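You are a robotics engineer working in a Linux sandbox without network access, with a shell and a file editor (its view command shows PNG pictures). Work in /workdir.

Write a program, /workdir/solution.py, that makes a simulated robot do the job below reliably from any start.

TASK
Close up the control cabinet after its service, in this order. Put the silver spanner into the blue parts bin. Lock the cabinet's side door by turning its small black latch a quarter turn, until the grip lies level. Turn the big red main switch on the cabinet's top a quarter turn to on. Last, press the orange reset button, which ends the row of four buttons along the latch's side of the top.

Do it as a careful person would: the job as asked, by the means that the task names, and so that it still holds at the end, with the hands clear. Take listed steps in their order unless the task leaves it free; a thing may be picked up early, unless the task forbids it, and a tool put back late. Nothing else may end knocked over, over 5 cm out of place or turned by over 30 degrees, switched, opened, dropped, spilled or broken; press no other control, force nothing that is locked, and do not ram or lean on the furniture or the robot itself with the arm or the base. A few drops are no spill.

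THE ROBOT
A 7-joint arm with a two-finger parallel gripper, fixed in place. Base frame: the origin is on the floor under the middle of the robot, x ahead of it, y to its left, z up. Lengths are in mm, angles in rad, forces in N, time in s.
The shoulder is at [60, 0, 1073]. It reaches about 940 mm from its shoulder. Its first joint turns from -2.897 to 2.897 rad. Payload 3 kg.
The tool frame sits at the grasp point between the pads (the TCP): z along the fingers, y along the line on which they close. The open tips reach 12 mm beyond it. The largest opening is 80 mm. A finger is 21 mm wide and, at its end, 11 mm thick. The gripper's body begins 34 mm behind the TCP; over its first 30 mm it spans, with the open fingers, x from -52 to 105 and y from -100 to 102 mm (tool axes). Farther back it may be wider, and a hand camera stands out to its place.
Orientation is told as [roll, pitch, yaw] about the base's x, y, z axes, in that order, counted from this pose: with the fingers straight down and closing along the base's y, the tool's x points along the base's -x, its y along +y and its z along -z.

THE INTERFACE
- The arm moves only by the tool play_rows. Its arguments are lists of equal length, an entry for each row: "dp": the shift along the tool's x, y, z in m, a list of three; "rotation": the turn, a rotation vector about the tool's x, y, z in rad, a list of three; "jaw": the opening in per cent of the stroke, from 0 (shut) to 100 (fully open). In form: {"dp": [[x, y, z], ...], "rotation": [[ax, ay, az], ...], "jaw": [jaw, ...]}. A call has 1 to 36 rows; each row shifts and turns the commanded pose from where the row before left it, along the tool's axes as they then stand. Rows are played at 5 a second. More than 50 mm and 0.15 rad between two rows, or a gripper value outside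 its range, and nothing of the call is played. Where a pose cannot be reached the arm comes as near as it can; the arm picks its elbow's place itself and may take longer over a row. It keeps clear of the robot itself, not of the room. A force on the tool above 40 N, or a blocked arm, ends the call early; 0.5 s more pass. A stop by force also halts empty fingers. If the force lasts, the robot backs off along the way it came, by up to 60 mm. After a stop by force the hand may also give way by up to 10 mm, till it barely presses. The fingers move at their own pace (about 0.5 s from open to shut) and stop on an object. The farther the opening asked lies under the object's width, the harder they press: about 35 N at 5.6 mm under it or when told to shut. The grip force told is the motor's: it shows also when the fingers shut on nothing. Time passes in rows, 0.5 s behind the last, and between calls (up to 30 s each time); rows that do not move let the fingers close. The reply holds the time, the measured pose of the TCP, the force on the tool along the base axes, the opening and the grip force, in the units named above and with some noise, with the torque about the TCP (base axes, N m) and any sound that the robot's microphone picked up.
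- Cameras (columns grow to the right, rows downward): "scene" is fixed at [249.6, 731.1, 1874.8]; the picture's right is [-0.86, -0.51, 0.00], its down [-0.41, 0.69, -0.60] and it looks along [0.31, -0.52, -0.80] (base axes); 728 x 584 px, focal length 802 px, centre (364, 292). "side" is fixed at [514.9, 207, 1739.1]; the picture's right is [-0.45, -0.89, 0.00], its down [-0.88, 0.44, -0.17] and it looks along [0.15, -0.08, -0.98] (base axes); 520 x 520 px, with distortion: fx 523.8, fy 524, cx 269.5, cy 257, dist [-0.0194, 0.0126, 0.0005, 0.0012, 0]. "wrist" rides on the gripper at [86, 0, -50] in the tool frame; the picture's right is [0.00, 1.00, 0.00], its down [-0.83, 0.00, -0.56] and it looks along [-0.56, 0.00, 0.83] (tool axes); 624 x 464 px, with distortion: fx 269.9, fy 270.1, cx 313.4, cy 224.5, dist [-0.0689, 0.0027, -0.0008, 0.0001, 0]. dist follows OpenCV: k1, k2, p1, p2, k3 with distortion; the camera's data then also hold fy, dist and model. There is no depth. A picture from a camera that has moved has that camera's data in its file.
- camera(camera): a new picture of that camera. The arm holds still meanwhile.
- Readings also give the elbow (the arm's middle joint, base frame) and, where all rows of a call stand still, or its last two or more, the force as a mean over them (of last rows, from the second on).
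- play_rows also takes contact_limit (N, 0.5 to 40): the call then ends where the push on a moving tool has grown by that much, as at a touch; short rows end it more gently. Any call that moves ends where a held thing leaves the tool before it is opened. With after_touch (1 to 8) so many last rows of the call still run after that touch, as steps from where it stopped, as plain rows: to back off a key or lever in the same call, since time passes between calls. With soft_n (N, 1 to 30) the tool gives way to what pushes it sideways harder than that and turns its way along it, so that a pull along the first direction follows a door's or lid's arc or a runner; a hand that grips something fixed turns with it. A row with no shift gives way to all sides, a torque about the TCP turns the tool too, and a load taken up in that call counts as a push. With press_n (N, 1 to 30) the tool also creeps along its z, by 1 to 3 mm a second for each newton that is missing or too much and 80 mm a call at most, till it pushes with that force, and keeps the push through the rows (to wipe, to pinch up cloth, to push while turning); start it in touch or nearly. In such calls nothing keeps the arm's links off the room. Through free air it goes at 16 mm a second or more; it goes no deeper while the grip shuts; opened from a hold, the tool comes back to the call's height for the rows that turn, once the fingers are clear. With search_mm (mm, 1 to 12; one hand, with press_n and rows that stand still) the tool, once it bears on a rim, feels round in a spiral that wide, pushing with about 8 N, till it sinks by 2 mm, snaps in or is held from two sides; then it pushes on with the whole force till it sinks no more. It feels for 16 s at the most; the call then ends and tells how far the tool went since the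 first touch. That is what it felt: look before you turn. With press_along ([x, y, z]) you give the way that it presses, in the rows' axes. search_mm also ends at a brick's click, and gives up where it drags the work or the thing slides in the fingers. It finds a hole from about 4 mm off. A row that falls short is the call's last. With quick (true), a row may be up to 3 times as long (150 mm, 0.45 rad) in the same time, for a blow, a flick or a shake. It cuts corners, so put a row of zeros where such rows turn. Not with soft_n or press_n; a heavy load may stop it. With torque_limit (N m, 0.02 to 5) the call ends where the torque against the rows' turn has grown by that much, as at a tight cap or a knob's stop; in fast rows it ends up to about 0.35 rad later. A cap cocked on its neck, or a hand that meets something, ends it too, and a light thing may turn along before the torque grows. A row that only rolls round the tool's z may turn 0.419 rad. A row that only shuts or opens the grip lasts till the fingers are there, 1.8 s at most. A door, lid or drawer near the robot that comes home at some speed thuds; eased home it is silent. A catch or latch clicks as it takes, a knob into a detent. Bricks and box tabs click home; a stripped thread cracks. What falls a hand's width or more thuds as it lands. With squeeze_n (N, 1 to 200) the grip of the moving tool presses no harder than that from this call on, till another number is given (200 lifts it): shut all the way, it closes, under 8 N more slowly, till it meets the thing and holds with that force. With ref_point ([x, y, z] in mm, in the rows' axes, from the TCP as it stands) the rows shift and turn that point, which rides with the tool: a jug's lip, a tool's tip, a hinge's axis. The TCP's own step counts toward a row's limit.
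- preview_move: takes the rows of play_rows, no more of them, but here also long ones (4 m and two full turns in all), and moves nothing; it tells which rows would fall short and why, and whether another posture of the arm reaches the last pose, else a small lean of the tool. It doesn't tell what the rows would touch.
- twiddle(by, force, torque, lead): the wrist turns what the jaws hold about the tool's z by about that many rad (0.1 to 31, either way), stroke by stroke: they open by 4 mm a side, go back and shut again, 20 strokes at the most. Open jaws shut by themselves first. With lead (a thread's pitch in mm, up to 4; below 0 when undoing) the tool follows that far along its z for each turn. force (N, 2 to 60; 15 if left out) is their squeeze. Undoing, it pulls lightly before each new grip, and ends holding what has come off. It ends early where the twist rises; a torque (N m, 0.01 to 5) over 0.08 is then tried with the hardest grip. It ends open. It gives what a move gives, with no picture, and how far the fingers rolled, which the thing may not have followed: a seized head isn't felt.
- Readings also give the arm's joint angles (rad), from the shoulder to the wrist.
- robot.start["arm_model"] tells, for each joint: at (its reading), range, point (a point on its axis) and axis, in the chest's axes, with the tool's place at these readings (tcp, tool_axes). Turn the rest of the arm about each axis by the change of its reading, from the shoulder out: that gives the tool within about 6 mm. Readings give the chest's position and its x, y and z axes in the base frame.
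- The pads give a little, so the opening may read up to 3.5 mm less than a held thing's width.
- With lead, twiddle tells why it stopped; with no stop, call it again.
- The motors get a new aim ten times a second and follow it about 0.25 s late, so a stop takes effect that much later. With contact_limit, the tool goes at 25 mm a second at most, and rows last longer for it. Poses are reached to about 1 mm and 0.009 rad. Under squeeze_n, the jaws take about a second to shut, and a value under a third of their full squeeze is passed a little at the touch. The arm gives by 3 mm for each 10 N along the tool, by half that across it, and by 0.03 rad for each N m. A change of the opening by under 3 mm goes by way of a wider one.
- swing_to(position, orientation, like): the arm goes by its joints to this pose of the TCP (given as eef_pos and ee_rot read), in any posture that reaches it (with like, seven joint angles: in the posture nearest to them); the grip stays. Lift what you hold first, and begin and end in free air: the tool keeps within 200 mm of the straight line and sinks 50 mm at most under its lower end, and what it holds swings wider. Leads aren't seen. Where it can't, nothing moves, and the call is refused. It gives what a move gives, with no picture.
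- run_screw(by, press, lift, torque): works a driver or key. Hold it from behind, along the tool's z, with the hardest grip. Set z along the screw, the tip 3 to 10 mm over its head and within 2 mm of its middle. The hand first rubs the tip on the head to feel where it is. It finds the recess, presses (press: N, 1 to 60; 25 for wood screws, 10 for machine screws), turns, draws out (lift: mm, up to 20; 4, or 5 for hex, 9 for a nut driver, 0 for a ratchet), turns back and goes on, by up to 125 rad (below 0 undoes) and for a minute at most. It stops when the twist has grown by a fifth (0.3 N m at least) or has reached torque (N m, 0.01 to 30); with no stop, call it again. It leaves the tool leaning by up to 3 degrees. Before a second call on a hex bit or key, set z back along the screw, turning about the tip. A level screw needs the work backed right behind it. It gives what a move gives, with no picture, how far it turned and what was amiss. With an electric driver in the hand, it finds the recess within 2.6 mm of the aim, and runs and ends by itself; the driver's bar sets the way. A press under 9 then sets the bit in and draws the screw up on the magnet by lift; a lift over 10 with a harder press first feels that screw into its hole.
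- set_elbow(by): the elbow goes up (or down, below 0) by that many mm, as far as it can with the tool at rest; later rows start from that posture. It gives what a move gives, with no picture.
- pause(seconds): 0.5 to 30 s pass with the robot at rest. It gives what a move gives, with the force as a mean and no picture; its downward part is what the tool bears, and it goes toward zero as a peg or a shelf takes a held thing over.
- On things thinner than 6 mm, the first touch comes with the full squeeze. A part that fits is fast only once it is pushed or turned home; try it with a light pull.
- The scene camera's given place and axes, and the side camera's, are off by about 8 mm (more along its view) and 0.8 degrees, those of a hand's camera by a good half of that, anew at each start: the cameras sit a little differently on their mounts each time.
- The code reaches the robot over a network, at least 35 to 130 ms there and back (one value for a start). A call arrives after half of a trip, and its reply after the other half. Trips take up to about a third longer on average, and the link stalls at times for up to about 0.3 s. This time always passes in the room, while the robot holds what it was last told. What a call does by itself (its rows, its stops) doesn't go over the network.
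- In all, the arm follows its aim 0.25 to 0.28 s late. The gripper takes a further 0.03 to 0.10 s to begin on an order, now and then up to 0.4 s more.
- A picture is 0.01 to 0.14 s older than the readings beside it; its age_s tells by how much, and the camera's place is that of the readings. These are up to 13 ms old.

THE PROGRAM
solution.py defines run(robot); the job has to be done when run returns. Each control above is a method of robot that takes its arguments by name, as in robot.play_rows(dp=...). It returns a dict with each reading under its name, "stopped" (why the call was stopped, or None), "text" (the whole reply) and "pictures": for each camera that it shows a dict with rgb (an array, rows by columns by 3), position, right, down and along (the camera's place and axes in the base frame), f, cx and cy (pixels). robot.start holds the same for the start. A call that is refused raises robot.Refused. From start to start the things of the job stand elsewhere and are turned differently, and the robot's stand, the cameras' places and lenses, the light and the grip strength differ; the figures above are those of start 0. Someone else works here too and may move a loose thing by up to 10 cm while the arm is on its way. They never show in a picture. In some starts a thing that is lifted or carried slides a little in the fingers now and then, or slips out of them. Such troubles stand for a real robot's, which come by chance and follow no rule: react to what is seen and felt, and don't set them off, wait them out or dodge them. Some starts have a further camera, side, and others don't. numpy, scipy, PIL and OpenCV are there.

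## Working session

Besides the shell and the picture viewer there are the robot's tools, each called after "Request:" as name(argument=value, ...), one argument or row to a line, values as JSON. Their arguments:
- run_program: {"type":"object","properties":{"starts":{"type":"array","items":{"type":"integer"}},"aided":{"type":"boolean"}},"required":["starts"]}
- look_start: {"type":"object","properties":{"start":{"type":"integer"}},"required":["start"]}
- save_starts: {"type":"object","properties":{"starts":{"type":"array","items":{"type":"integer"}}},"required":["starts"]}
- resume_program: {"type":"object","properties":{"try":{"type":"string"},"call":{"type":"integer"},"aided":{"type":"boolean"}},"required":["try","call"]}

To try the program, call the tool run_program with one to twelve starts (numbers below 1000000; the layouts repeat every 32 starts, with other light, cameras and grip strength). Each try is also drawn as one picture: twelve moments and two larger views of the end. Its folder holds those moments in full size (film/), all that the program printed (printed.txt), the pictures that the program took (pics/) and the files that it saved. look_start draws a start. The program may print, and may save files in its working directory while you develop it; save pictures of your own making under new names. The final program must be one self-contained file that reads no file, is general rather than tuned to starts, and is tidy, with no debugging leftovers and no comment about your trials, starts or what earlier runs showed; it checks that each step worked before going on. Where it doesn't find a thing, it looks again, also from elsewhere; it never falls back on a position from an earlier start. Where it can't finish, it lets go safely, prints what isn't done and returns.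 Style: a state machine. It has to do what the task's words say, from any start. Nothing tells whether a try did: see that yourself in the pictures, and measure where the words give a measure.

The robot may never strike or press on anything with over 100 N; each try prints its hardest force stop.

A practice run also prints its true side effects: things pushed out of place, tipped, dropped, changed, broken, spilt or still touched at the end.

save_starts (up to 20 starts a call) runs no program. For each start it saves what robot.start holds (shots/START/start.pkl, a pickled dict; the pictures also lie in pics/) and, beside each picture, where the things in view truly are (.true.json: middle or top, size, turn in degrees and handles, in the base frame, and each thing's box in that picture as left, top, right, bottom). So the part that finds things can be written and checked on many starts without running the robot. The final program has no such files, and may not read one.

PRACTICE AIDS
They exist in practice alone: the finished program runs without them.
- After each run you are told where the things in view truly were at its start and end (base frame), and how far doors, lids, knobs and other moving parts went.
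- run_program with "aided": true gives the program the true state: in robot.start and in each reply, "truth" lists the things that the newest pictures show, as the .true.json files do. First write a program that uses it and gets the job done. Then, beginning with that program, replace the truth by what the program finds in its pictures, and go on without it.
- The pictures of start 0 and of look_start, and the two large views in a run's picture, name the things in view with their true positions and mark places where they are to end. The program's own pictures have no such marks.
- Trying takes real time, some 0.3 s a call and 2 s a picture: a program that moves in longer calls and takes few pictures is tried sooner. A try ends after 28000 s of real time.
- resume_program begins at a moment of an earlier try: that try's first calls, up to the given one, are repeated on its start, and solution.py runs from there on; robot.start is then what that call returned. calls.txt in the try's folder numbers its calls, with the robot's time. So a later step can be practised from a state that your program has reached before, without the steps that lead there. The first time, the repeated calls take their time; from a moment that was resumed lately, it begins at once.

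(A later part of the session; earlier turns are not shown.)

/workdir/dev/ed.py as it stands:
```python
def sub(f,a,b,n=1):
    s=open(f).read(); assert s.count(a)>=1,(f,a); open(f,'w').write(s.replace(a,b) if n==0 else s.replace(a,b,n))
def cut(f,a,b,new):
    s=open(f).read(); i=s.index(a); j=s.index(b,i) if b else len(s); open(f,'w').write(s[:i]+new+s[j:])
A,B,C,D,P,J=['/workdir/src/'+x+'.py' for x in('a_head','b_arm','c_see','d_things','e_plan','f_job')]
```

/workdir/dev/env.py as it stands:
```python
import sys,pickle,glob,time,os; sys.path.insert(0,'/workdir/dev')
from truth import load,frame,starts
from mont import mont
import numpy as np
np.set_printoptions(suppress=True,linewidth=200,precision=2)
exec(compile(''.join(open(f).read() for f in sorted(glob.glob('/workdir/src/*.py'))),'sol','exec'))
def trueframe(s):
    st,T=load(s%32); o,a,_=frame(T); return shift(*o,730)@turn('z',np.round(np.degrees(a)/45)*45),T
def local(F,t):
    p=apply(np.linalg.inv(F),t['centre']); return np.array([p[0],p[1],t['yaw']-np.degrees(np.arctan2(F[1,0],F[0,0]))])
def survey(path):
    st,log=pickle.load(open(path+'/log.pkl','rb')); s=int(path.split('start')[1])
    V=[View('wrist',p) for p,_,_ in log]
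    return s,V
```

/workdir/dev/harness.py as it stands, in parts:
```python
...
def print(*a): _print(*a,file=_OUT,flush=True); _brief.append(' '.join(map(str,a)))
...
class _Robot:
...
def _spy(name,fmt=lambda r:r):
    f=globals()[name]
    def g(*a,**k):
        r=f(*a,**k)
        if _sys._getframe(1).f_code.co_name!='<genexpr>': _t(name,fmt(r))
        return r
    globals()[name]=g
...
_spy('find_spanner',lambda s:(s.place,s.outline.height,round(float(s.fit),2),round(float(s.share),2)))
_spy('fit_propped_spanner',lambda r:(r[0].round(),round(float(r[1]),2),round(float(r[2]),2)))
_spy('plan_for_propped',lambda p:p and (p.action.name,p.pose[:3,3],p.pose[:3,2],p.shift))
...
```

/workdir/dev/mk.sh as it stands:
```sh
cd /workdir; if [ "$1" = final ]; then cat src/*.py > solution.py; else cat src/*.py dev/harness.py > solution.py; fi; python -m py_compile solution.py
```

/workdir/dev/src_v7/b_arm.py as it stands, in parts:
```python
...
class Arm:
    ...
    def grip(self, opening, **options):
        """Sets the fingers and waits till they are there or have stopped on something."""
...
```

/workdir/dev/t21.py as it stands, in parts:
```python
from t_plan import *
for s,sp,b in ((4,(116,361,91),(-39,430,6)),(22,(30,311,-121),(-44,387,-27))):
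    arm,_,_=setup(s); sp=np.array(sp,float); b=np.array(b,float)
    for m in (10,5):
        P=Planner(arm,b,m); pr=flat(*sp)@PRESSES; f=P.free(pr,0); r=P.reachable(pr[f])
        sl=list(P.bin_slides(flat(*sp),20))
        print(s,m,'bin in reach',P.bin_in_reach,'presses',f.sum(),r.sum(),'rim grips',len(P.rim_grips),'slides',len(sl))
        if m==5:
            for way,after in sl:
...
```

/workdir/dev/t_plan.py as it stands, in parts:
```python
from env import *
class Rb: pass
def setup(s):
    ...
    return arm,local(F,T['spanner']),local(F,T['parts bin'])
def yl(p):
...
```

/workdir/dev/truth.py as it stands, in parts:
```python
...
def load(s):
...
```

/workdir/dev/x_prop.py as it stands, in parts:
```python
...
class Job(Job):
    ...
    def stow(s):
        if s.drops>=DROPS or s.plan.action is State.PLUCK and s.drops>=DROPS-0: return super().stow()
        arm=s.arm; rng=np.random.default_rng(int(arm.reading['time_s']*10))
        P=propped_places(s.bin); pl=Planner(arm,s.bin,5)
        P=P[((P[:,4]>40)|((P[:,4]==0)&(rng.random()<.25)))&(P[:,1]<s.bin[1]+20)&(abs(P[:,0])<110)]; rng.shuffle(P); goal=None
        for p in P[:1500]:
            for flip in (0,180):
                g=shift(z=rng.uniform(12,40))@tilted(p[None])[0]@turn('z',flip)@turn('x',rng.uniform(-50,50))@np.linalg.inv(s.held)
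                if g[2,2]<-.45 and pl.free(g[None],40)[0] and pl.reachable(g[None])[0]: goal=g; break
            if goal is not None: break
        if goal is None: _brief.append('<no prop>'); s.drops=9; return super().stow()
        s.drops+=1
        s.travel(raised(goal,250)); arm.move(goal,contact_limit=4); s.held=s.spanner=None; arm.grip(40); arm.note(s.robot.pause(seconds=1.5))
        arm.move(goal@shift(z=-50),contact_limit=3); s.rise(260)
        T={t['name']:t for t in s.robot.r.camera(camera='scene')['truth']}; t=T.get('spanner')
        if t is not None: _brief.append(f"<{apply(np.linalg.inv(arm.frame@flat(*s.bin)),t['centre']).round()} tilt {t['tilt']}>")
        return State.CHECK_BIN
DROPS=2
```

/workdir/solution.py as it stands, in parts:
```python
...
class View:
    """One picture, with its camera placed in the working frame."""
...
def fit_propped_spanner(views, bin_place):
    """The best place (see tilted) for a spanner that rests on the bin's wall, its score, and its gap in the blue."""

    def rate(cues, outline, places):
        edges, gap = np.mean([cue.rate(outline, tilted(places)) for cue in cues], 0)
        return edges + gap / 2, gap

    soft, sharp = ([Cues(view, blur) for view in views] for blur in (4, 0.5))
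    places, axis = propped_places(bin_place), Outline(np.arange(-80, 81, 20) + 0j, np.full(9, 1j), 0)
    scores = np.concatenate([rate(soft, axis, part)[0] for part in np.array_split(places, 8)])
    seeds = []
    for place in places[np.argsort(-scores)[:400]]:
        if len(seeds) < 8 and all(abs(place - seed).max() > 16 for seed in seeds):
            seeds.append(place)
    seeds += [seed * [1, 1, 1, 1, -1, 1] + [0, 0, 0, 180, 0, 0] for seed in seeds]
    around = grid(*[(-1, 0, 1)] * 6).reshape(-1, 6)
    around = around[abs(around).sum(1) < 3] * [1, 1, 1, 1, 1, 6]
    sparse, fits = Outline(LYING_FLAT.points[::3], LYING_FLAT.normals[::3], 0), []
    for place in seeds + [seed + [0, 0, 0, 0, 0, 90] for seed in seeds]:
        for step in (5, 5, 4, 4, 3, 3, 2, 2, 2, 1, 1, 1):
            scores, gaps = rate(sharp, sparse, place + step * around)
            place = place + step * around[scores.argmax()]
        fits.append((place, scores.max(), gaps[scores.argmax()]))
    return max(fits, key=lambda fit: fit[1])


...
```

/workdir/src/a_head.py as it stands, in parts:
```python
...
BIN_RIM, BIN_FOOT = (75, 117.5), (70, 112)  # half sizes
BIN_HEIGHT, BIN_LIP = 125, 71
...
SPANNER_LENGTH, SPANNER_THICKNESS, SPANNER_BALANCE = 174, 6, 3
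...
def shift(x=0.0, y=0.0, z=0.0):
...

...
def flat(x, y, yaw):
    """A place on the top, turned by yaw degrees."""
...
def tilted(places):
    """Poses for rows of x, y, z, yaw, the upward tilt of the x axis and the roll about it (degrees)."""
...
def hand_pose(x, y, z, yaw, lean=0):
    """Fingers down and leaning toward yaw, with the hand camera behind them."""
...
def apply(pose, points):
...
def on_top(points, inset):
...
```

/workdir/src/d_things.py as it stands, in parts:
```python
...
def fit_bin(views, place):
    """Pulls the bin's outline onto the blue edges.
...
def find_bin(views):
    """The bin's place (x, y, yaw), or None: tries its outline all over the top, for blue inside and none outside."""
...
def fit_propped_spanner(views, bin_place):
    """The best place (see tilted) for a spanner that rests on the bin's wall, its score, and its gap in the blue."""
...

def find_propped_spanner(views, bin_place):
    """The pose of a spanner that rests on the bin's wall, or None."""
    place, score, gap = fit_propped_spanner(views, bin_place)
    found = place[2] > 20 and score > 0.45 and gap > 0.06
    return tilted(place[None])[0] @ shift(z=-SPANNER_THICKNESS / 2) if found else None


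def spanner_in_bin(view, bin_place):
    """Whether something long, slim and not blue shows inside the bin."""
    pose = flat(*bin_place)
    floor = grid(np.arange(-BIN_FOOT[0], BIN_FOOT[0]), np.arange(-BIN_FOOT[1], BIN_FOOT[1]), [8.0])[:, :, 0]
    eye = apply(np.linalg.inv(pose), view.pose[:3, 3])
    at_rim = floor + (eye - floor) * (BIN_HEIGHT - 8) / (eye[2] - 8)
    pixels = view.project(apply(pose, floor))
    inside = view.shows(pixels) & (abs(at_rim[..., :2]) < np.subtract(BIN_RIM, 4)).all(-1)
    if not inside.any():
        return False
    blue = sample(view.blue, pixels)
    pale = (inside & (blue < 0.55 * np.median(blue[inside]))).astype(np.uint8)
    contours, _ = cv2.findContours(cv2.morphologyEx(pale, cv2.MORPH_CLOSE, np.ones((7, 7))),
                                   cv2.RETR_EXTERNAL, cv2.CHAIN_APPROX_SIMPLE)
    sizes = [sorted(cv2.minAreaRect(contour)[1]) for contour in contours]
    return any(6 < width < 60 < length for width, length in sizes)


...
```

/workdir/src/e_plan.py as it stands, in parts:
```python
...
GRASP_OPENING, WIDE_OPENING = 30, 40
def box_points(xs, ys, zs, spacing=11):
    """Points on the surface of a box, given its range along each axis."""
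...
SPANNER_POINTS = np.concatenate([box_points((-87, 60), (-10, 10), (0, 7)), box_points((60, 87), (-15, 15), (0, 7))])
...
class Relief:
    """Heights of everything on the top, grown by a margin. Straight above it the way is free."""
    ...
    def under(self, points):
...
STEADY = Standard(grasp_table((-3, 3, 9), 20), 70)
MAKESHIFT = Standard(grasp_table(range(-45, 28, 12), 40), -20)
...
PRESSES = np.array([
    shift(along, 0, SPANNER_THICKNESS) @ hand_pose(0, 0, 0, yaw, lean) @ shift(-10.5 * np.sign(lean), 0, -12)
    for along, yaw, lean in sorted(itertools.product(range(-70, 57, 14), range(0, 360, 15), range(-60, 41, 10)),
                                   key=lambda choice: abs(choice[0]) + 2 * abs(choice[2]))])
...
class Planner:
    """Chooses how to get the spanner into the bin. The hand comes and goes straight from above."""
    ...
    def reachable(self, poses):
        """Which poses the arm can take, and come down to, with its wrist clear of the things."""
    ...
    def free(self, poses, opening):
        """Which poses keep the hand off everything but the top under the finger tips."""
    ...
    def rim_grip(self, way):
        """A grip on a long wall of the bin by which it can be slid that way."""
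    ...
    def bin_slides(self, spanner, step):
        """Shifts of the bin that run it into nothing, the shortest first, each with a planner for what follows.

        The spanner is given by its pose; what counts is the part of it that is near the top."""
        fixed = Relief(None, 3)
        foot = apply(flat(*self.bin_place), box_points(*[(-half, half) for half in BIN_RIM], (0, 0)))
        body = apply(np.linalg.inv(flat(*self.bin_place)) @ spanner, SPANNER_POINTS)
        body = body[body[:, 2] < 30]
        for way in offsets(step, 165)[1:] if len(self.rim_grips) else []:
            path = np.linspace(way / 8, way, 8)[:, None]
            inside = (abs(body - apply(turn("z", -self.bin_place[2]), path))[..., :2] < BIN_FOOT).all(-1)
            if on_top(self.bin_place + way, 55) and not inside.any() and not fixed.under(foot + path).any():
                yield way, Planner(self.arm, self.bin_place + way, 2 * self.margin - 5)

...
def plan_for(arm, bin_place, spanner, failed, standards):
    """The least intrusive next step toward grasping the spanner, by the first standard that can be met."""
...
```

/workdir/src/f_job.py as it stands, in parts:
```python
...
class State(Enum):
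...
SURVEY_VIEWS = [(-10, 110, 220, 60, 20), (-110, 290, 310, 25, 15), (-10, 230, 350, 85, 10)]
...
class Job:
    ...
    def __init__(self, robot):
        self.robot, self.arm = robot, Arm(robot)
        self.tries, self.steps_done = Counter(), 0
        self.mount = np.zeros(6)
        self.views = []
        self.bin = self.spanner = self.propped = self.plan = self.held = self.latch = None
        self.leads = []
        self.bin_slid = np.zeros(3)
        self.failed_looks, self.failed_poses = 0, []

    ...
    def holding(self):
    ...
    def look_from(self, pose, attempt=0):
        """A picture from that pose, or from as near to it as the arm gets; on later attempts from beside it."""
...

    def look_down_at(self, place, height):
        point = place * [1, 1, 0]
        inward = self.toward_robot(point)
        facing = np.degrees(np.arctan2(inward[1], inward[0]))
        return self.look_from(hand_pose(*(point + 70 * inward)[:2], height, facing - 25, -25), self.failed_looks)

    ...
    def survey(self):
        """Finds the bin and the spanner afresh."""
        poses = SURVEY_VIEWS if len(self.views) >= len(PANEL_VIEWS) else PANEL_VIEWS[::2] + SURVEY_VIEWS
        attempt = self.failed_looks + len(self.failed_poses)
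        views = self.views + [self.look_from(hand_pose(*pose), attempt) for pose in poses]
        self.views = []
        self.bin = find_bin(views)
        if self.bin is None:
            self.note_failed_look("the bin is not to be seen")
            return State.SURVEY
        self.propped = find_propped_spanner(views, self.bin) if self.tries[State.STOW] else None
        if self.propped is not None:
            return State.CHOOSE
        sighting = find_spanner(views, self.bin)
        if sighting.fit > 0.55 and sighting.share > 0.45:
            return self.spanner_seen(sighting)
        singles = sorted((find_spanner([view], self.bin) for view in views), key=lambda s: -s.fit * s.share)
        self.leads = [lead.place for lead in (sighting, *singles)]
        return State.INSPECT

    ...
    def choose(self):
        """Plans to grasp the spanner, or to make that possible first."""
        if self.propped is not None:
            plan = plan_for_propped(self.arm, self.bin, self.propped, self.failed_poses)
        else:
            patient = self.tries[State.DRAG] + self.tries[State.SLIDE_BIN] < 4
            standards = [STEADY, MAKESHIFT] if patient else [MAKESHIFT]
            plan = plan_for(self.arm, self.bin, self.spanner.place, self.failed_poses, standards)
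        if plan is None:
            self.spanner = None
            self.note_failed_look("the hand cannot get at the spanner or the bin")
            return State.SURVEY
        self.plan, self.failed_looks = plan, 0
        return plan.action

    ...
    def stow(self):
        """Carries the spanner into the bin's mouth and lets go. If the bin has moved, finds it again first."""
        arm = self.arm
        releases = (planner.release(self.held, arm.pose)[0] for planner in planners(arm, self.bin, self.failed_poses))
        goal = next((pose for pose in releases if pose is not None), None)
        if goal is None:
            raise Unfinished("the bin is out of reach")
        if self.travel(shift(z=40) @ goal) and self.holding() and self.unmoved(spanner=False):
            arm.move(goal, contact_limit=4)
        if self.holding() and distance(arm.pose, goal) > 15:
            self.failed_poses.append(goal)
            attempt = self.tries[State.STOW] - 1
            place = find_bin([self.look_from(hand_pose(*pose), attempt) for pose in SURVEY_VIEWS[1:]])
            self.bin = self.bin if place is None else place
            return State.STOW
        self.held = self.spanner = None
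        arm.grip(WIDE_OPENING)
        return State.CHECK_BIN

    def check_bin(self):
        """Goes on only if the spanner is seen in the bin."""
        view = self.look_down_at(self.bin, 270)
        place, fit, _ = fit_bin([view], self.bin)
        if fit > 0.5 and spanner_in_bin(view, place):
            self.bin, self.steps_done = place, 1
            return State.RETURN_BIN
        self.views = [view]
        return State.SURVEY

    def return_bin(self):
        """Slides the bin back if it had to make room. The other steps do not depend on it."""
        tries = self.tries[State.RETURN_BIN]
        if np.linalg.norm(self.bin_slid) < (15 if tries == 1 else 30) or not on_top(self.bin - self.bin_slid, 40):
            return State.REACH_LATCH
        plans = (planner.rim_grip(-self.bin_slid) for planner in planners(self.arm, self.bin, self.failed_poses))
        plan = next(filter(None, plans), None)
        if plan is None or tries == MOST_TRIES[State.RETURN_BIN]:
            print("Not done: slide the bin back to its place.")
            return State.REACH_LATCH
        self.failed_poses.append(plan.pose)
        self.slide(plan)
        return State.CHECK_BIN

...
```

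```bash
cd /workdir; export OMP_NUM_THREADS=1; cat > dev/p6.py <<'EOF'
import sys; sys.path.insert(0,'dev')
from ed import *
sub(P,'''        body = apply(np.linalg.inv(flat(*self.bin_place)) @ spanner, SPANNER_POINTS)
        body = body[body[:, 2] < 30]
''','''        body = apply(np.linalg.inv(flat(*self.bin_place)) @ spanner, SPANNER_POINTS)
        foot, body = foot[fixed.under(foot) == 0], body[body[:, 2] < 30]
''')
cut(D,'def find_propped_spanner','def spanner_in_bin','''def find_propped_spanner(views, bin_place):
    """The pose of a spanner that rests on the bin's wall and is not inside the bin, or None."""
    place, score, gap = fit_propped_spanner(views, bin_place)
    inside = (abs(apply(np.linalg.inv(flat(*bin_place)), place[:3])) < (*BIN_RIM, BIN_HEIGHT - 10)).all()
    found = place[2] > 20 and score > 0.45 and gap > 0.06 and not inside
    return tilted(place[None])[0] @ shift(z=-SPANNER_THICKNESS / 2) if found else None


''')
sub(J,'''        self.leads = []
''','''        self.leads, self.fell = [], False
''')
sub(J,'''        self.held = self.spanner = None
        arm.grip(WIDE_OPENING)
        return State.CHECK_BIN
''','''        self.fell = not self.holding()
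        self.held = self.spanner = None
        arm.grip(WIDE_OPENING)
        return State.CHECK_BIN
''')
cut(J,'    def check_bin','    def return_bin','''    def check_bin(self):
        """Goes on only if the spanner is seen in the bin. After a fall, makes sure that it is not on the rim."""
        self.views = [self.look_down_at(self.bin, 270)]
        place, fit, _ = fit_bin(self.views, self.bin)
        if fit < 0.5 or not spanner_in_bin(self.views[0], place):
            return State.SURVEY
        self.bin = place
        if self.fell:
            self.propped = find_propped_spanner(self.views + self.look_round(SURVEY_VIEWS), place)
            if self.propped is not None:
                return State.CHOOSE
        self.fell, self.steps_done = False, 1
        return State.RETURN_BIN

''')
sub(J,'''    def look_down_at(self''','''    def look_round(self, poses, attempt=0):
        return [self.look_from(hand_pose(*pose), attempt) for pose in poses]

    def look_down_at(self''')
sub(J,'''        attempt = self.failed_looks + len(self.failed_poses)
        views = self.views + [self.look_from(hand_pose(*pose), attempt) for pose in poses]
''','''        views = self.views + self.look_round(poses, self.failed_looks + len(self.failed_poses))
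''')
sub(J,'''            attempt = self.tries[State.STOW] - 1
            place = find_bin([self.look_from(hand_pose(*pose), attempt) for pose in SURVEY_VIEWS[1:]])
''','''            place = find_bin(self.look_round(SURVEY_VIEWS[1:], self.tries[State.STOW] - 1))
''')
sub(J,'''        self.plan, self.failed_looks = plan, 0
''','''        self.plan, self.views, self.failed_looks = plan, [], 0
''')
sub('dev/x_prop.py',"        return State.CHECK_BIN\nDROPS","        s.fell=True; return State.CHECK_BIN\nDROPS")
sub('dev/x_wall.py',"        return State.CHECK_BIN\n","        s.fell=True; return State.CHECK_BIN\n")
EOF
python dev/p6.py; cat > dev/t22.py <<'EOF'
from t_plan import *
# coverage of the planner for spanners that fell on the way, or things moved by the other person
rng=np.random.default_rng(int(sys.argv[1])); mode=sys.argv[2]; N=int(sys.argv[3]); bad=0; n=0
def clash(sp,b):
    body=apply(flat(*sp),SPANNER_POINTS); l=apply(np.linalg.inv(flat(*b)),body)
    return (abs(l[:,:2])<BIN_FOOT).all(1).any() or Relief(None,0).under(body).any() or not on_top(sp,10)
while n<N:
    s=int(rng.integers(32)); arm,sp,b=setup(s); sp=sp.copy(); b=b.copy()
    if mode=='slip':
        u=rng.uniform(.1,1); sp[:2]+=(b-sp)[:2]*u+rng.normal(0,30,2); sp[2]=sp[2]+(b[2]+90-sp[2]+90)%180*0+rng.uniform(0,360)
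    else:
        a=rng.uniform(0,6.28); d=rng.uniform(40,100)*np.array([np.cos(a),np.sin(a),0])
        if mode=='spanner': sp+=d
        else:
            b+=d
            if not on_top(b,50) or Relief(None,0).under(apply(flat(*b),box_points((-70,70),(-112,112),(0,0)))).any(): continue
    if clash(sp,b): continue
    n+=1; sp0,b0=sp.round(),b.round(); out=[]; t=time.time()
    for k in range(6):
        P=plan_for(arm,b,sp,[],[STEADY,MAKESHIFT] if k<4 else [MAKESHIFT])
        if P is None: out.append('NONE'); break
        out.append(P.action.name)
        if P.action==State.GRASP: break
        if P.action==State.DRAG: sp=sp+P.shift
        else: b=b+P.shift
    if out[-1]!='GRASP': bad+=1; print(mode,s,sp0,b0,out,round(time.time()-t),flush=True)
print(mode,bad,'of',n)
EOF
cd dev; python t21.py | tail -22; (timeout 560 python t22.py 1 slip 70 > /tmp/a.txt & timeout 560 python t22.py 2 slip 70 > /tmp/b.txt; wait); cat /tmp/a.txt /tmp/b.txt
```

```text
    [  20 -100] True 44 0 True
    [ -20 -100] True 292 0 True
    [  40 -100] True 0 0 True
    [   0 -120] True 149 0 True
    [  20 -120] True 54 0 True
    [ -20 -120] True 321 0 True
    [  40 -120] True 0 0 True
    [   0 -140] True 159 0 True
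    [ -20 -140] True 371 0 True
    [  20 -140] True 64 0 True
    [  40 -140] True 3 0 True
    [  60 -140] True 0 0 True
    [   0 -160] True 174 0 True
    [  20 -160] True 76 0 True
    [ -20 -160] True 414 0 True
    [  40 -160] True 6 0 True
22 10 bin in reach True presses 0 0 rim grips 14 slides 4
22 5 bin in reach True presses 0 0 rim grips 25 slides 4
    [  0 -20] True 0 0 True
    [-20   0] True 11 0 True
    [-20 -20] True 0 0 True
    [-20 -40] True 0 0 True
Still running in the background as job /tmp/bash_jobs.1000/cbff4d79b678 (pid 10373).
```

```bash
cat /tmp/a.txt /tmp/b.txt
```

```text
slip 18 [-16. 279. 321.] [ 26. 368.  50.] ['NONE'] 2
slip 31 [ 34. 203. -18.] [ -21.  371. -129.] ['NONE'] 9
```

```bash
cd /workdir/dev; export OMP_NUM_THREADS=1; cat > t21.py <<'EOF'
from t_plan import *
for s,sp,b in eval(sys.argv[1]):
    arm,sp0,b0=setup(s); sp=np.array(sp,float); b=np.array(b,float); print('orig',sp0.round(),b0.round(),'shoulder',apply(np.linalg.inv(arm.frame),arm.model.shoulder).round())
    for m in (10,5):
        P=Planner(arm,b,m); pr=flat(*sp)@PRESSES; f=P.free(pr,0); r=P.reachable(pr[f]); g=flat(*sp)@MAKESHIFT.grasps; gf=P.free(g,30)
        sl=list(P.bin_slides(flat(*sp),20))
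        print(s,m,'bin in reach',P.bin_in_reach,'grasps',gf.sum(),P.reachable(g[gf]).sum(),'presses',f.sum(),r.sum(),'rim grips',len(P.rim_grips),'slides',len(sl))
        if m==5:
            for way,after in sl[:25]:
                f=after.free(pr,0); print('   ',way[:2],after.bin_in_reach,f.sum(),after.reachable(pr[f]).sum(),P.rim_grip(way) is not None)
EOF
(timeout 1500 python t22.py 3 spanner 100 > /tmp/c.txt 2>&1 &); python t21.py "[(31,(34,203,-18),(-21,371,-129)),(18,(-16,279,321),(26,368,50))]"
```

```text
orig [  30.  177. -176.] [ -21.  371. -129.] shoulder [-707. -214.  343.]
31 10 bin in reach True grasps 0 0 presses 61 0 rim grips 0 slides 0
31 5 bin in reach True grasps 6 0 presses 138 1 rim grips 0 slides 0
orig [  3. 159.   0.] [ 26. 368.  50.] shoulder [-357. -464.  343.]
18 10 bin in reach True grasps 0 0 presses 0 0 rim grips 0 slides 0
18 5 bin in reach True grasps 0 0 presses 0 0 rim grips 0 slides 0
```

```bash
cd /workdir/dev; export OMP_NUM_THREADS=1; timeout 570 python t22.py 4 bin 70 > /tmp/d.txt 2>&1; cat /tmp/c.txt /tmp/d.txt; grep -h "MOVED" ../runs/0[12]*/trace.txt 2>/dev/null | grep -e "^ *swing" -e "^ *pic" | grep -o "MOVED [a-z ]*\[[^]]*\]" | awk '{print}' | head -60 | paste - - - -
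```

```text
spanner 31 [ 116.  161. -176.] [ -21.  371. -129.] ['NONE'] 4
spanner 8 [ 45. 241.   0.] [ -23.  371. -126.] ['NONE'] 1
MOVED spanner [ 0. -8.  0.]	MOVED spanner [-1.  7.  0.]	MOVED spanner [1. 8. 0.]	
```

```bash
cd /workdir; for f in runs/0*/printed.txt; do l=$(tail -1 $f); case "$l" in *"["*) echo "$(basename $(dirname $f)) $l";; esac; done | grep -E "(CALIBRATE|SURVEY|CHOOSE|GRASP|\.\.) \[(ner|bin)[0-9]+\]|STOW (\[ner[0-9]+\] )?\[bin" | cut -c1-200 | head -40; cat /tmp/c.txt
```

```text
013_start3 .. GRASP [ner63] SURVEY CHOOSE GRASP STOW CHECK_BIN SURVEY CHOOSE GRASP STOW CHECK_BIN SURVEY CHOOSE GRASP STOW CHECK_BIN SURVEY CHOOSE GRASP STOW [ner121] CHECK_BIN ..ok
015_start53 .. [ner58] [ner33] |0,0 no |24,0 no |36,0 no |0,0 no |12,0 no |-24,0 no |-48,0 o11.9 G38 fz4.9 dz3 tilt1>1 o11.9 |-48,20 o11.8 G38 fz3.0 dz5 tilt1>1 o11.8 |24,20 no |24,40 no |0,40 no REAC
016_start3 .. GRASP [ner88] SURVEY CHOOSE GRASP STOW [ner115] CHECK_BIN ..ok
018_start18 .. GRASP [ner76] SURVEY CHOOSE DRAG SURVEY CHOOSE DRAG SURVEY CHOOSE DRAG [ner25] CHOOSE GRASP STOW [ner115] CHECK_BIN ..ok
018_start19 .. GRASP [bin74] SURVEY CHOOSE DRAG [ner52] CHOOSE DRAG [ner21] CHOOSE GRASP STOW [ner75] CHECK_BIN RETURN_BIN REACH_LATCH TURN_LATCH TURN_LATCH REACH_SWITCH TURN_SWITCH TURN_SWITCH TURN_S
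018_start2 .. GRASP [ner60] [ner8] [ner23] SURVEY CHOOSE GRASP STOW CHECK_BIN SURVEY CHECK_BIN SURVEY CHECK_BIN SURVEY CHECK_BIN SURVEY Stopped: the spanner is not to be seen. Not done: put the spanne
024_start22 .. GRASP [ner75] SURVEY CHOOSE DRAG [ner53] CHOOSE GRASP STOW [ner48] CHECK_BIN SURVEY <[ 46. 149.   5.] 1> CHOOSE GRASP STOW [ner108] THUD CHECK_BIN SURVEY <[ 26. 169.   5.] 1> CHOOSE GRA
024_start23 .. GRASP STOW [ner80] CHECK_BIN SURVEY <[-32. 193.   3.] 1> CHOOSE GRASP [ner88] SURVEY <[ 53. 216.   3.] 1> CHOOSE GRASP STOW [ner129] CHECK_BIN SURVEY <[ 48. 209.   3.] 1> CHOOSE GRASP S
026_start3 .. GRASP [ner87] <14 l10 z-1.2 o13.1 held> <7 l10 z-1.2 o13.3 held> <25 l10 z-1.1 o12.7 held> <14 l10 z-1.4 o13.0 held> <7 l10 z-1.3 o13.4 held> <25 l10 z-1.2 o12.9 held> <14 l10 z-1.0 o13.
029_start10 .. GRASP [ner65] SURVEY CHOOSE DRAG [ner11] SURVEY CHOOSE GRASP STOW [ner155] THUD <u0.17 [160.  -2.   4.] tilt 1> SURVEY CHOOSE DRAG [ner29] SURVEY CHOOSE GRASP STOW [ner321] [ner660] THU
029_start15 .. GRASP [ner77] SURVEY CHOOSE DRAG [ner28] SURVEY CHOOSE GRASP STOW [ner159] <u0.35 [112.  21.   5.] tilt 179> SURVEY CHOOSE DRAG [ner65] SURVEY CHOOSE DRAG [ner18] SURVEY CHOOSE GRASP ST
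029_start23 .. GRASP STOW [ner161] <u0.23 [ 68. 167.   3.] tilt 179> SURVEY CHOOSE DRAG [ner85] SURVEY CHOOSE GRASP STOW [ner161] [bin76] <u0.36 [ 41. 199.   3.] tilt 1> SURVEY CHOOSE SLIDE_BIN [bin12
029_start25 .. DRAG [ner35] SURVEY CHOOSE GRASP STOW [ner154] THUD <u0.39 [121.   3.   4.] tilt 1> SURVEY CHOOSE DRAG [ner68] SURVEY CHOOSE DRAG [ner64] SURVEY CHOOSE GRASP STOW THUD <u0.54 [195. -63.
spanner 31 [ 116.  161. -176.] [ -21.  371. -129.] ['NONE'] 4
spanner 8 [ 45. 241.   0.] [ -23.  371. -126.] ['NONE'] 1
```

```bash
cd /workdir; pkill -f t22.py; for s in 19 10 13; do grep -n -i -A4 "pause" runs/041_start$s/calls.txt | tail -5 | cut -c1-100; echo; done; cat > dev/x_res3.py <<'EOF'

class Job(Job):
    def __init__(s,r):
        super().__init__(r); s.tries[State.STOW]=1
    def survey(s):
        if s.bin is None:
            s.bin=find_bin(s.views+s.look_round(SURVEY_VIEWS)); s.fell=True; return State.CHECK_BIN
        return super().survey()
    def reach_latch(s): return State.DONE
EOF
sh dev/mk.sh; cat dev/x_res3.py >> solution.py
```

```text
190:190 416.1 s pause
191-191 418.9 s play_rows
192-192 420.3 s play_rows
193-193 421.4 s play_rows
194-194 421.5 s camera

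36:36 68.1 s pause
37-37 70.9 s play_rows
38-38 72.1 s play_rows
39-39 73.1 s play_rows
40-40 73.1 s camera

107:107 233.6 s pause
108-108 236.4 s play_rows
109-109 237.6 s play_rows
110-110 237.6 s camera
111-111 239.5 s swing_to
```

Request:
resume_program(
  try="041_start19",
  call=194,
  aided=true,
)

```text
start 19: the program ran to its end; ended at 463 s after 30 calls; force stops 0; side effects: parts bin was pushed out of place; picture: runs/042_start19/film.png
truly, at the start (base frame, mm): spanner middle [721.0, 57.0, 734.0], turned -45.0 degrees; parts bin middle [877.0, 136.0, 792.0], turned 144.0 degrees; cabinet latch middle [498.0, 51.0, 602.0], turned to 0.0 degrees (shut 0.0, open 90.0); main switch middle [623.0, -36.0, 753.0], turned to 0.0 degrees (shut 0.0, open 90.0); reset button middle [530.0, 4.0, 743.0], slid to -0.0 (shut 0.0, open 4.0); belt stop button middle [561.0, 36.0, 738.0], slid to -0.0 (shut 0.0, open 4.0)
truly, at the end (base frame, mm): spanner middle [839.0, 237.0, 738.0], turned -81.0 degrees; parts bin middle [866.0, 271.0, 792.0], turned 143.0 degrees; cabinet latch middle [498.0, 51.0, 602.0], turned to 0.0 degrees (shut 0.0, open 90.0); main switch middle [623.0, -36.0, 753.0], turned to 0.0 degrees (shut 0.0, open 90.0); reset button middle [530.0, 4.0, 743.0], slid to -0.0 (shut 0.0, open 4.0); belt start button middle [632.0, 106.0, 738.0], slid to -0.0 (shut 0.0, open 4.0); lift up button middle [767.0, -28.0, 738.0], slid to -0.0 (shut 0.0, open 4.0); belt back button middle [597.0, 71.0, 738.0], slid to -0.0 (shut 0.0, open 4.0); lift down button middle [731.0, -63.0, 738.0], slid to -0.0 (shut 0.0, open 4.0); belt stop button middle [561.0, 36.0, 738.0], slid to -0.0 (shut 0.0, open 4.0); vacuum off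 button middle [696.0, -99.0, 738.0], slid to -0.0 (shut 0.0, open 4.0); vacuum on button middle [665.0, -130.0, 743.0], slid to -0.0 (shut 0.0, open 4.0)
truly, parts that move: cabinet latch turns from 0 (shut) to 90 (open) degrees: 0 at the start, 0 to 0 on the way, 0 at the end; main switch turns from 0 (shut) to 90 (open) degrees: 0 at the start, 0 to 0 on the way, 0 at the end; reset button slides from 0 (shut) to 4 (open) mm: -0 at the start, -0 to -0 on the way, -0 at the end; belt stop button slides from 0 (shut) to 4 (open) mm: -0 at the start, -0 to -0 on the way, -0 at the end; vacuum off button slides from 0 (shut) to 4 (open) mm: -0 at the start, -0 to -0 on the way, -0 at the end; vacuum on button slides from 0 (shut) to 4 (open) mm: -0 at the start, -0 to -0 on the way, -0 at the end; belt back button slides from 0 (shut) to 4 (open) mm: -0 at the start, -0 to -0 on the way, -0 at the end; lift down button slides from 0 (shut) to 4 (open) mm: -0 at the start, -0 to -0 on the way, -0 at the end
FIND_CABINET CALIBRATE SURVEY CHECK_BIN RETURN_BIN REACH_LATCH The cabinet is closed up.
```

Request:
resume_program(
  try="041_start10",
  call=40,
  aided=true,
)

```text
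start 10: the program ran to its end; ended at 113 s after 30 calls; force stops 0; side effects: none; picture: runs/043_start10/film.png
truly, at the start (base frame, mm): spanner middle [750.0, -51.0, 734.0], turned -9.0 degrees; parts bin middle [915.0, 33.0, 792.0], turned -135.0 degrees; cabinet latch middle [498.0, -90.0, 602.0], turned to 0.0 degrees (shut 0.0, open 90.0); main switch middle [623.0, -177.0, 753.0], turned to 0.0 degrees (shut 0.0, open 90.0); reset button middle [530.0, -137.0, 743.0], slid to -0.0 (shut 0.0, open 4.0)
truly, at the end (base frame, mm): spanner middle [850.0, 57.0, 775.0], turned -28.0 degrees; parts bin middle [915.0, 33.0, 792.0], turned -135.0 degrees; cabinet latch middle [498.0, -90.0, 602.0], turned to 0.0 degrees (shut 0.0, open 90.0); main switch middle [623.0, -177.0, 753.0], turned to 0.0 degrees (shut 0.0, open 90.0); reset button middle [530.0, -137.0, 743.0], slid to -0.0 (shut 0.0, open 4.0); belt start button middle [632.0, -35.0, 738.0], slid to -0.0 (shut 0.0, open 4.0); lift up button middle [767.0, -169.0, 738.0], slid to -0.0 (shut 0.0, open 4.0); belt back button middle [597.0, -70.0, 738.0], slid to -0.0 (shut 0.0, open 4.0); lift down button middle [731.0, -205.0, 738.0], slid to -0.0 (shut 0.0, open 4.0); belt stop button middle [561.0, -106.0, 738.0], slid to -0.0 (shut 0.0, open 4.0); vacuum off button middle [696.0, -240.0, 738.0], slid to -0.0 (shut 0.0, open 4.0); vacuum on button middle [665.0, -271.0, 743.0], slid to -0.0 (shut 0.0, open 4.0)
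truly, parts that move: cabinet latch turns from 0 (shut) to 90 (open) degrees: 0 at the start, 0 to 0 on the way, 0 at the end; main switch turns from 0 (shut) to 90 (open) degrees: 0 at the start, 0 to 0 on the way, 0 at the end; reset button slides from 0 (shut) to 4 (open) mm: -0 at the start, -0 to -0 on the way, -0 at the end; belt stop button slides from 0 (shut) to 4 (open) mm: -0 at the start, -0 to -0 on the way, -0 at the end; vacuum off button slides from 0 (shut) to 4 (open) mm: -0 at the start, -0 to -0 on the way, -0 at the end; vacuum on button slides from 0 (shut) to 4 (open) mm: -0 at the start, -0 to -0 on the way, -0 at the end; belt back button slides from 0 (shut) to 4 (open) mm: -0 at the start, -0 to -0 on the way, -0 at the end; lift down button slides from 0 (shut) to 4 (open) mm: -0 at the start, -0 to -0 on the way, -0 at the end
FIND_CABINET CALIBRATE SURVEY CHECK_BIN RETURN_BIN REACH_LATCH The cabinet is closed up.
```

Request:
resume_program(
  try="041_start13",
  call=110,
  aided=true,
)

```text
start 13: the program ran to its end; ended at 278 s after 30 calls; force stops 0; side effects: none; picture: runs/044_start13/film.png
truly, at the start (base frame, mm): spanner middle [773.0, -58.0, 734.0], turned 152.0 degrees; parts bin middle [899.0, 118.0, 792.0], turned -46.0 degrees; cabinet latch middle [498.0, -90.0, 602.0], turned to 0.0 degrees (shut 0.0, open 90.0); main switch middle [623.0, -177.0, 753.0], turned to 0.0 degrees (shut 0.0, open 90.0); reset button middle [530.0, -137.0, 743.0], slid to -0.0 (shut 0.0, open 4.0); belt stop button middle [561.0, -106.0, 738.0], slid to -0.0 (shut 0.0, open 4.0); belt back button middle [597.0, -70.0, 738.0], slid to -0.0 (shut 0.0, open 4.0); belt start button middle [632.0, -35.0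, 738.0], slid to -0.0 (shut 0.0, open 4.0)
truly, at the end (base frame, mm): spanner middle [900.0, 148.0, 738.0], turned -126.0 degrees; parts bin middle [899.0, 118.0, 792.0], turned -46.0 degrees; cabinet latch middle [498.0, -90.0, 602.0], turned to 0.0 degrees (shut 0.0, open 90.0); main switch middle [623.0, -177.0, 753.0], turned to 0.0 degrees (shut 0.0, open 90.0); reset button middle [530.0, -137.0, 743.0], slid to -0.0 (shut 0.0, open 4.0); belt start button middle [632.0, -35.0, 738.0], slid to -0.0 (shut 0.0, open 4.0); lift up button middle [767.0, -169.0, 738.0], slid to -0.0 (shut 0.0, open 4.0); belt back button middle [597.0, -70.0, 738.0], slid to -0.0 (shut 0.0, open 4.0); lift down button middle [731.0, -205.0, 738.0], slid to -0.0 (shut 0.0, open 4.0); belt stop button middle [561.0, -106.0, 738.0], slid to -0.0 (shut 0.0, open 4.0); vacuum off button middle [696.0, -240.0, 738.0], slid to -0.0 (shut 0.0, open 4.0); vacuum on button middle [665.0, -271.0, 743.0], slid to -0.0 (shut 0.0, open 4.0)
truly, parts that move: cabinet latch turns from 0 (shut) to 90 (open) degrees: 0 at the start, 0 to 0 on the way, 0 at the end; main switch turns from 0 (shut) to 90 (open) degrees: 0 at the start, 0 to 0 on the way, 0 at the end; reset button slides from 0 (shut) to 4 (open) mm: -0 at the start, -0 to -0 on the way, -0 at the end; belt stop button slides from 0 (shut) to 4 (open) mm: -0 at the start, -0 to -0 on the way, -0 at the end; belt back button slides from 0 (shut) to 4 (open) mm: -0 at the start, -0 to -0 on the way, -0 at the end; belt start button slides from 0 (shut) to 4 (open) mm: -0 at the start, -0 to -0 on the way, -0 at the end; vacuum on button slides from 0 (shut) to 4 (open) mm: -0 at the start, -0 to -0 on the way, -0 at the end;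 vacuum off button slides from 0 (shut) to 4 (open) mm: -0 at the start, -0 to -0 on the way, -0 at the end
FIND_CABINET CALIBRATE SURVEY CHECK_BIN RETURN_BIN REACH_LATCH The cabinet is closed up.
```

```bash
cd /workdir; for r in 042_start19 043_start10 044_start13; do grep -e "pic [0-9]* (" -e fit_propped -e MOVED -e in_bin runs/$r/trace.txt | sed 's/array//g' | cut -c1-130 | awk 'NR==1||/fit_propped|in_bin|MOVED/'; echo; done; grep "pic [0-9]* (" runs/041_start19/trace.txt | tail -8 | cut -c1-130
```

```text
      pic 0 ('spanner', ([-44., 374.,  35., -35.,   1.])) ('parts bin', ([-50., 417.,  89., 189.,   0.]))
      spanner_in_bin True
      fit_propped_spanner (([-125.,  281.,   60.,  260.,  -47.,   66.]), 0.4, -0.08)

      pic 0 ('spanner', ([ -1., 325.,  39.,  16.,  27.])) ('parts bin', ([ 63., 353.,  56., -91.,   0.]))
      spanner_in_bin True
      fit_propped_spanner (([141., 192.,  -0.,  95.,   5.,  48.]), 0.59, 0.04)

      pic 0 ('spanner', ([-30., 441.,   7., -80.,   1.])) ('parts bin', ([ -9., 420.,  61.,   0.,   0.]))
      spanner_in_bin True
      fit_propped_spanner (([-115.,  454.,   60.,   69.,   46.,  120.]), 0.64, -0.03)

      pic 45 ('spanner', array([-28., 156.,   4., 163., 179.])) ('parts bin', array([-45., 390.,  62., 188.,   0.]))
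      pic 46 ('spanner', array([-28., 156.,   4., 163., 179.])) ('parts bin', array([-45., 390.,  62., 188.,   0.]))
      pic 47 ('spanner', array([-28., 156.,   4., 163., 179.])) ('parts bin', array([-45., 390.,  62., 188.,   0.]))
      pic 48 ('spanner', array([-37., 393., 129.,   7., 179.])) ('parts bin', array([-45., 390.,  62., 188.,   0.]))
      pic 49 ('spanner', array([-37., 393., 129.,   7., 179.])) ('parts bin', array([-45., 390.,  62., 188.,   0.]))
      pic 50 ('spanner', array([-37., 393., 129.,   7., 179.])) ('parts bin', array([-45., 390.,  62., 188.,   0.]))
      pic 51 ('spanner', array([-37., 393., 129.,   7., 179.])) ('parts bin', array([-45., 390.,  62., 188.,   0.]))
      pic 52 ('spanner', array([ 69., 304., 129.,   8., 179.])) ('parts bin', array([ 61., 302.,  62., 189.,   0.]))
```

```bash
cd /workdir; export OMP_NUM_THREADS=1; cat > dev/p7.py <<'EOF'
import sys; sys.path.insert(0,'dev')
from ed import *
sub(D,'''    """The best place (see tilted) for a spanner that rests on the bin's wall, its score, and its gap in the blue."""
''','''    """The best place (see tilted) for a spanner in front of the bin's blue, or None. Starts from propped places."""
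''')
sub(D,'''        fits.append((place, scores.max(), gaps[scores.argmax()]))
    return max(fits, key=lambda fit: fit[1])
''','''        if scores.max() > 0.5 and gaps[scores.argmax()] > 0.1:
            fits.append((scores.max(), tuple(place)))
    return np.array(max(fits)[1]) if fits else None
''')
cut(D,'    place, score, gap = fit_propped_spanner','def spanner_in_bin','''    place = fit_propped_spanner(views, bin_place)
    if place is None or place[2] < 20:
        return None
    inside = (abs(apply(np.linalg.inv(flat(*bin_place)), place[:3])) < (*BIN_RIM, BIN_HEIGHT - 10)).all()
    return None if inside else tilted(place[None])[0] @ shift(z=-SPANNER_THICKNESS / 2)


''')
sub('dev/harness.py',"_spy('fit_propped_spanner',lambda r:(r[0].round(),round(float(r[1]),2),round(float(r[2]),2)))","_spy('fit_propped_spanner',lambda r:r if r is None else r.round())")
sub('dev/x_prop.py',"P=P[((P[:,4]>40)|((P[:,4]==0)&(rng.random()<.25)))&(P[:,1]<s.bin[1]+20)&(abs(P[:,0])<110)]",
 """L=apply(np.linalg.inv(flat(*s.bin)),P[:,:3]); e=[abs(apply(np.linalg.inv(flat(*s.bin)),P[:,:3]+k*78*np.column_stack([np.cos(np.radians(P[:,3])),np.sin(np.radians(P[:,3])),0*P[:,3]]))) for k in (-1,1)]
        across=(P[:,4]==0)&(P[:,2]>120)&(e[0][:,:2]>BIN_RIM).any(1)&(e[1][:,:2]>BIN_RIM).any(1)&(abs(L[:,:2])<BIN_RIM).all(1)
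        P=P[across] if s.drops==1 else P[(P[:,4]>50)&(P[:,4]<72)&(P[:,1]<s.bin[1]-30)&(abs(P[:,0])<90)]""")
sub('dev/x_prop.py',"shift(z=rng.uniform(12,40))","shift(z=rng.uniform(5,9))")
sub('dev/x_prop.py',"rng.uniform(-50,50)","rng.uniform(-15,15)")
sub('dev/x_prop.py',"P[:1500]","P[:4000]")
sub('dev/x_prop.py',"_brief.append('<no prop>'); s.drops=9; return super().stow()","_brief.append('<no prop>'); s.drops+=1; return s.stow()")
EOF
python dev/p7.py; cat > dev/t18.py <<'EOF'
from env import *
Gs=pickle.load(open('/workdir/dev/groups.pkl','rb'))
exec(sys.argv[1])
for g in Gs:
    c=g['c']; V=[View(p) for p in g['pics']]
    for v in V: v.place(g['F'],g['mount'])
    t=time.time(); p=find_propped_spanner(V,g['bin'])
    if p is not None or c[2]>18: print(g['run'],g['k'],c.round(),g['tilt'],None if p is None else (apply(p,[0,0,3])-c).round(),f'{time.time()-t:.0f}s',flush=True)
print('done',len(Gs))
EOF
sh dev/mk.sh; cat dev/x_prop.py >> solution.py; (python dev/t18.py "Gs=Gs[::2]" > /tmp/a.txt &  python dev/t18.py "Gs=Gs[1::2]" > /tmp/b.txt; wait); cat /tmp/a.txt /tmp/b.txt
```

```text
039_start239 3 [ -6. 284.  77.] 93 [ 1.  0. -0.] 13s
039_start239 16 [ -6. 284.  77.] 93 [ 2.  0. -3.] 13s
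039_start239 26 [ -6. 284.  77.] 93 [-0.  1.  0.] 11s
done 23
039_start239 6 [ -6. 284.  77.] 93 [-0. -0.  1.] 11s
039_start239 21 [ -6. 284.  77.] 93 [ 0.  0. -0.] 12s
038_start16 10 [-20. 271.  45.] 152 [-0.  0. -1.] 14s
038_start21 26 [-20. 265.  42.] 154 [-1.  1. -1.] 13s
done 23
```

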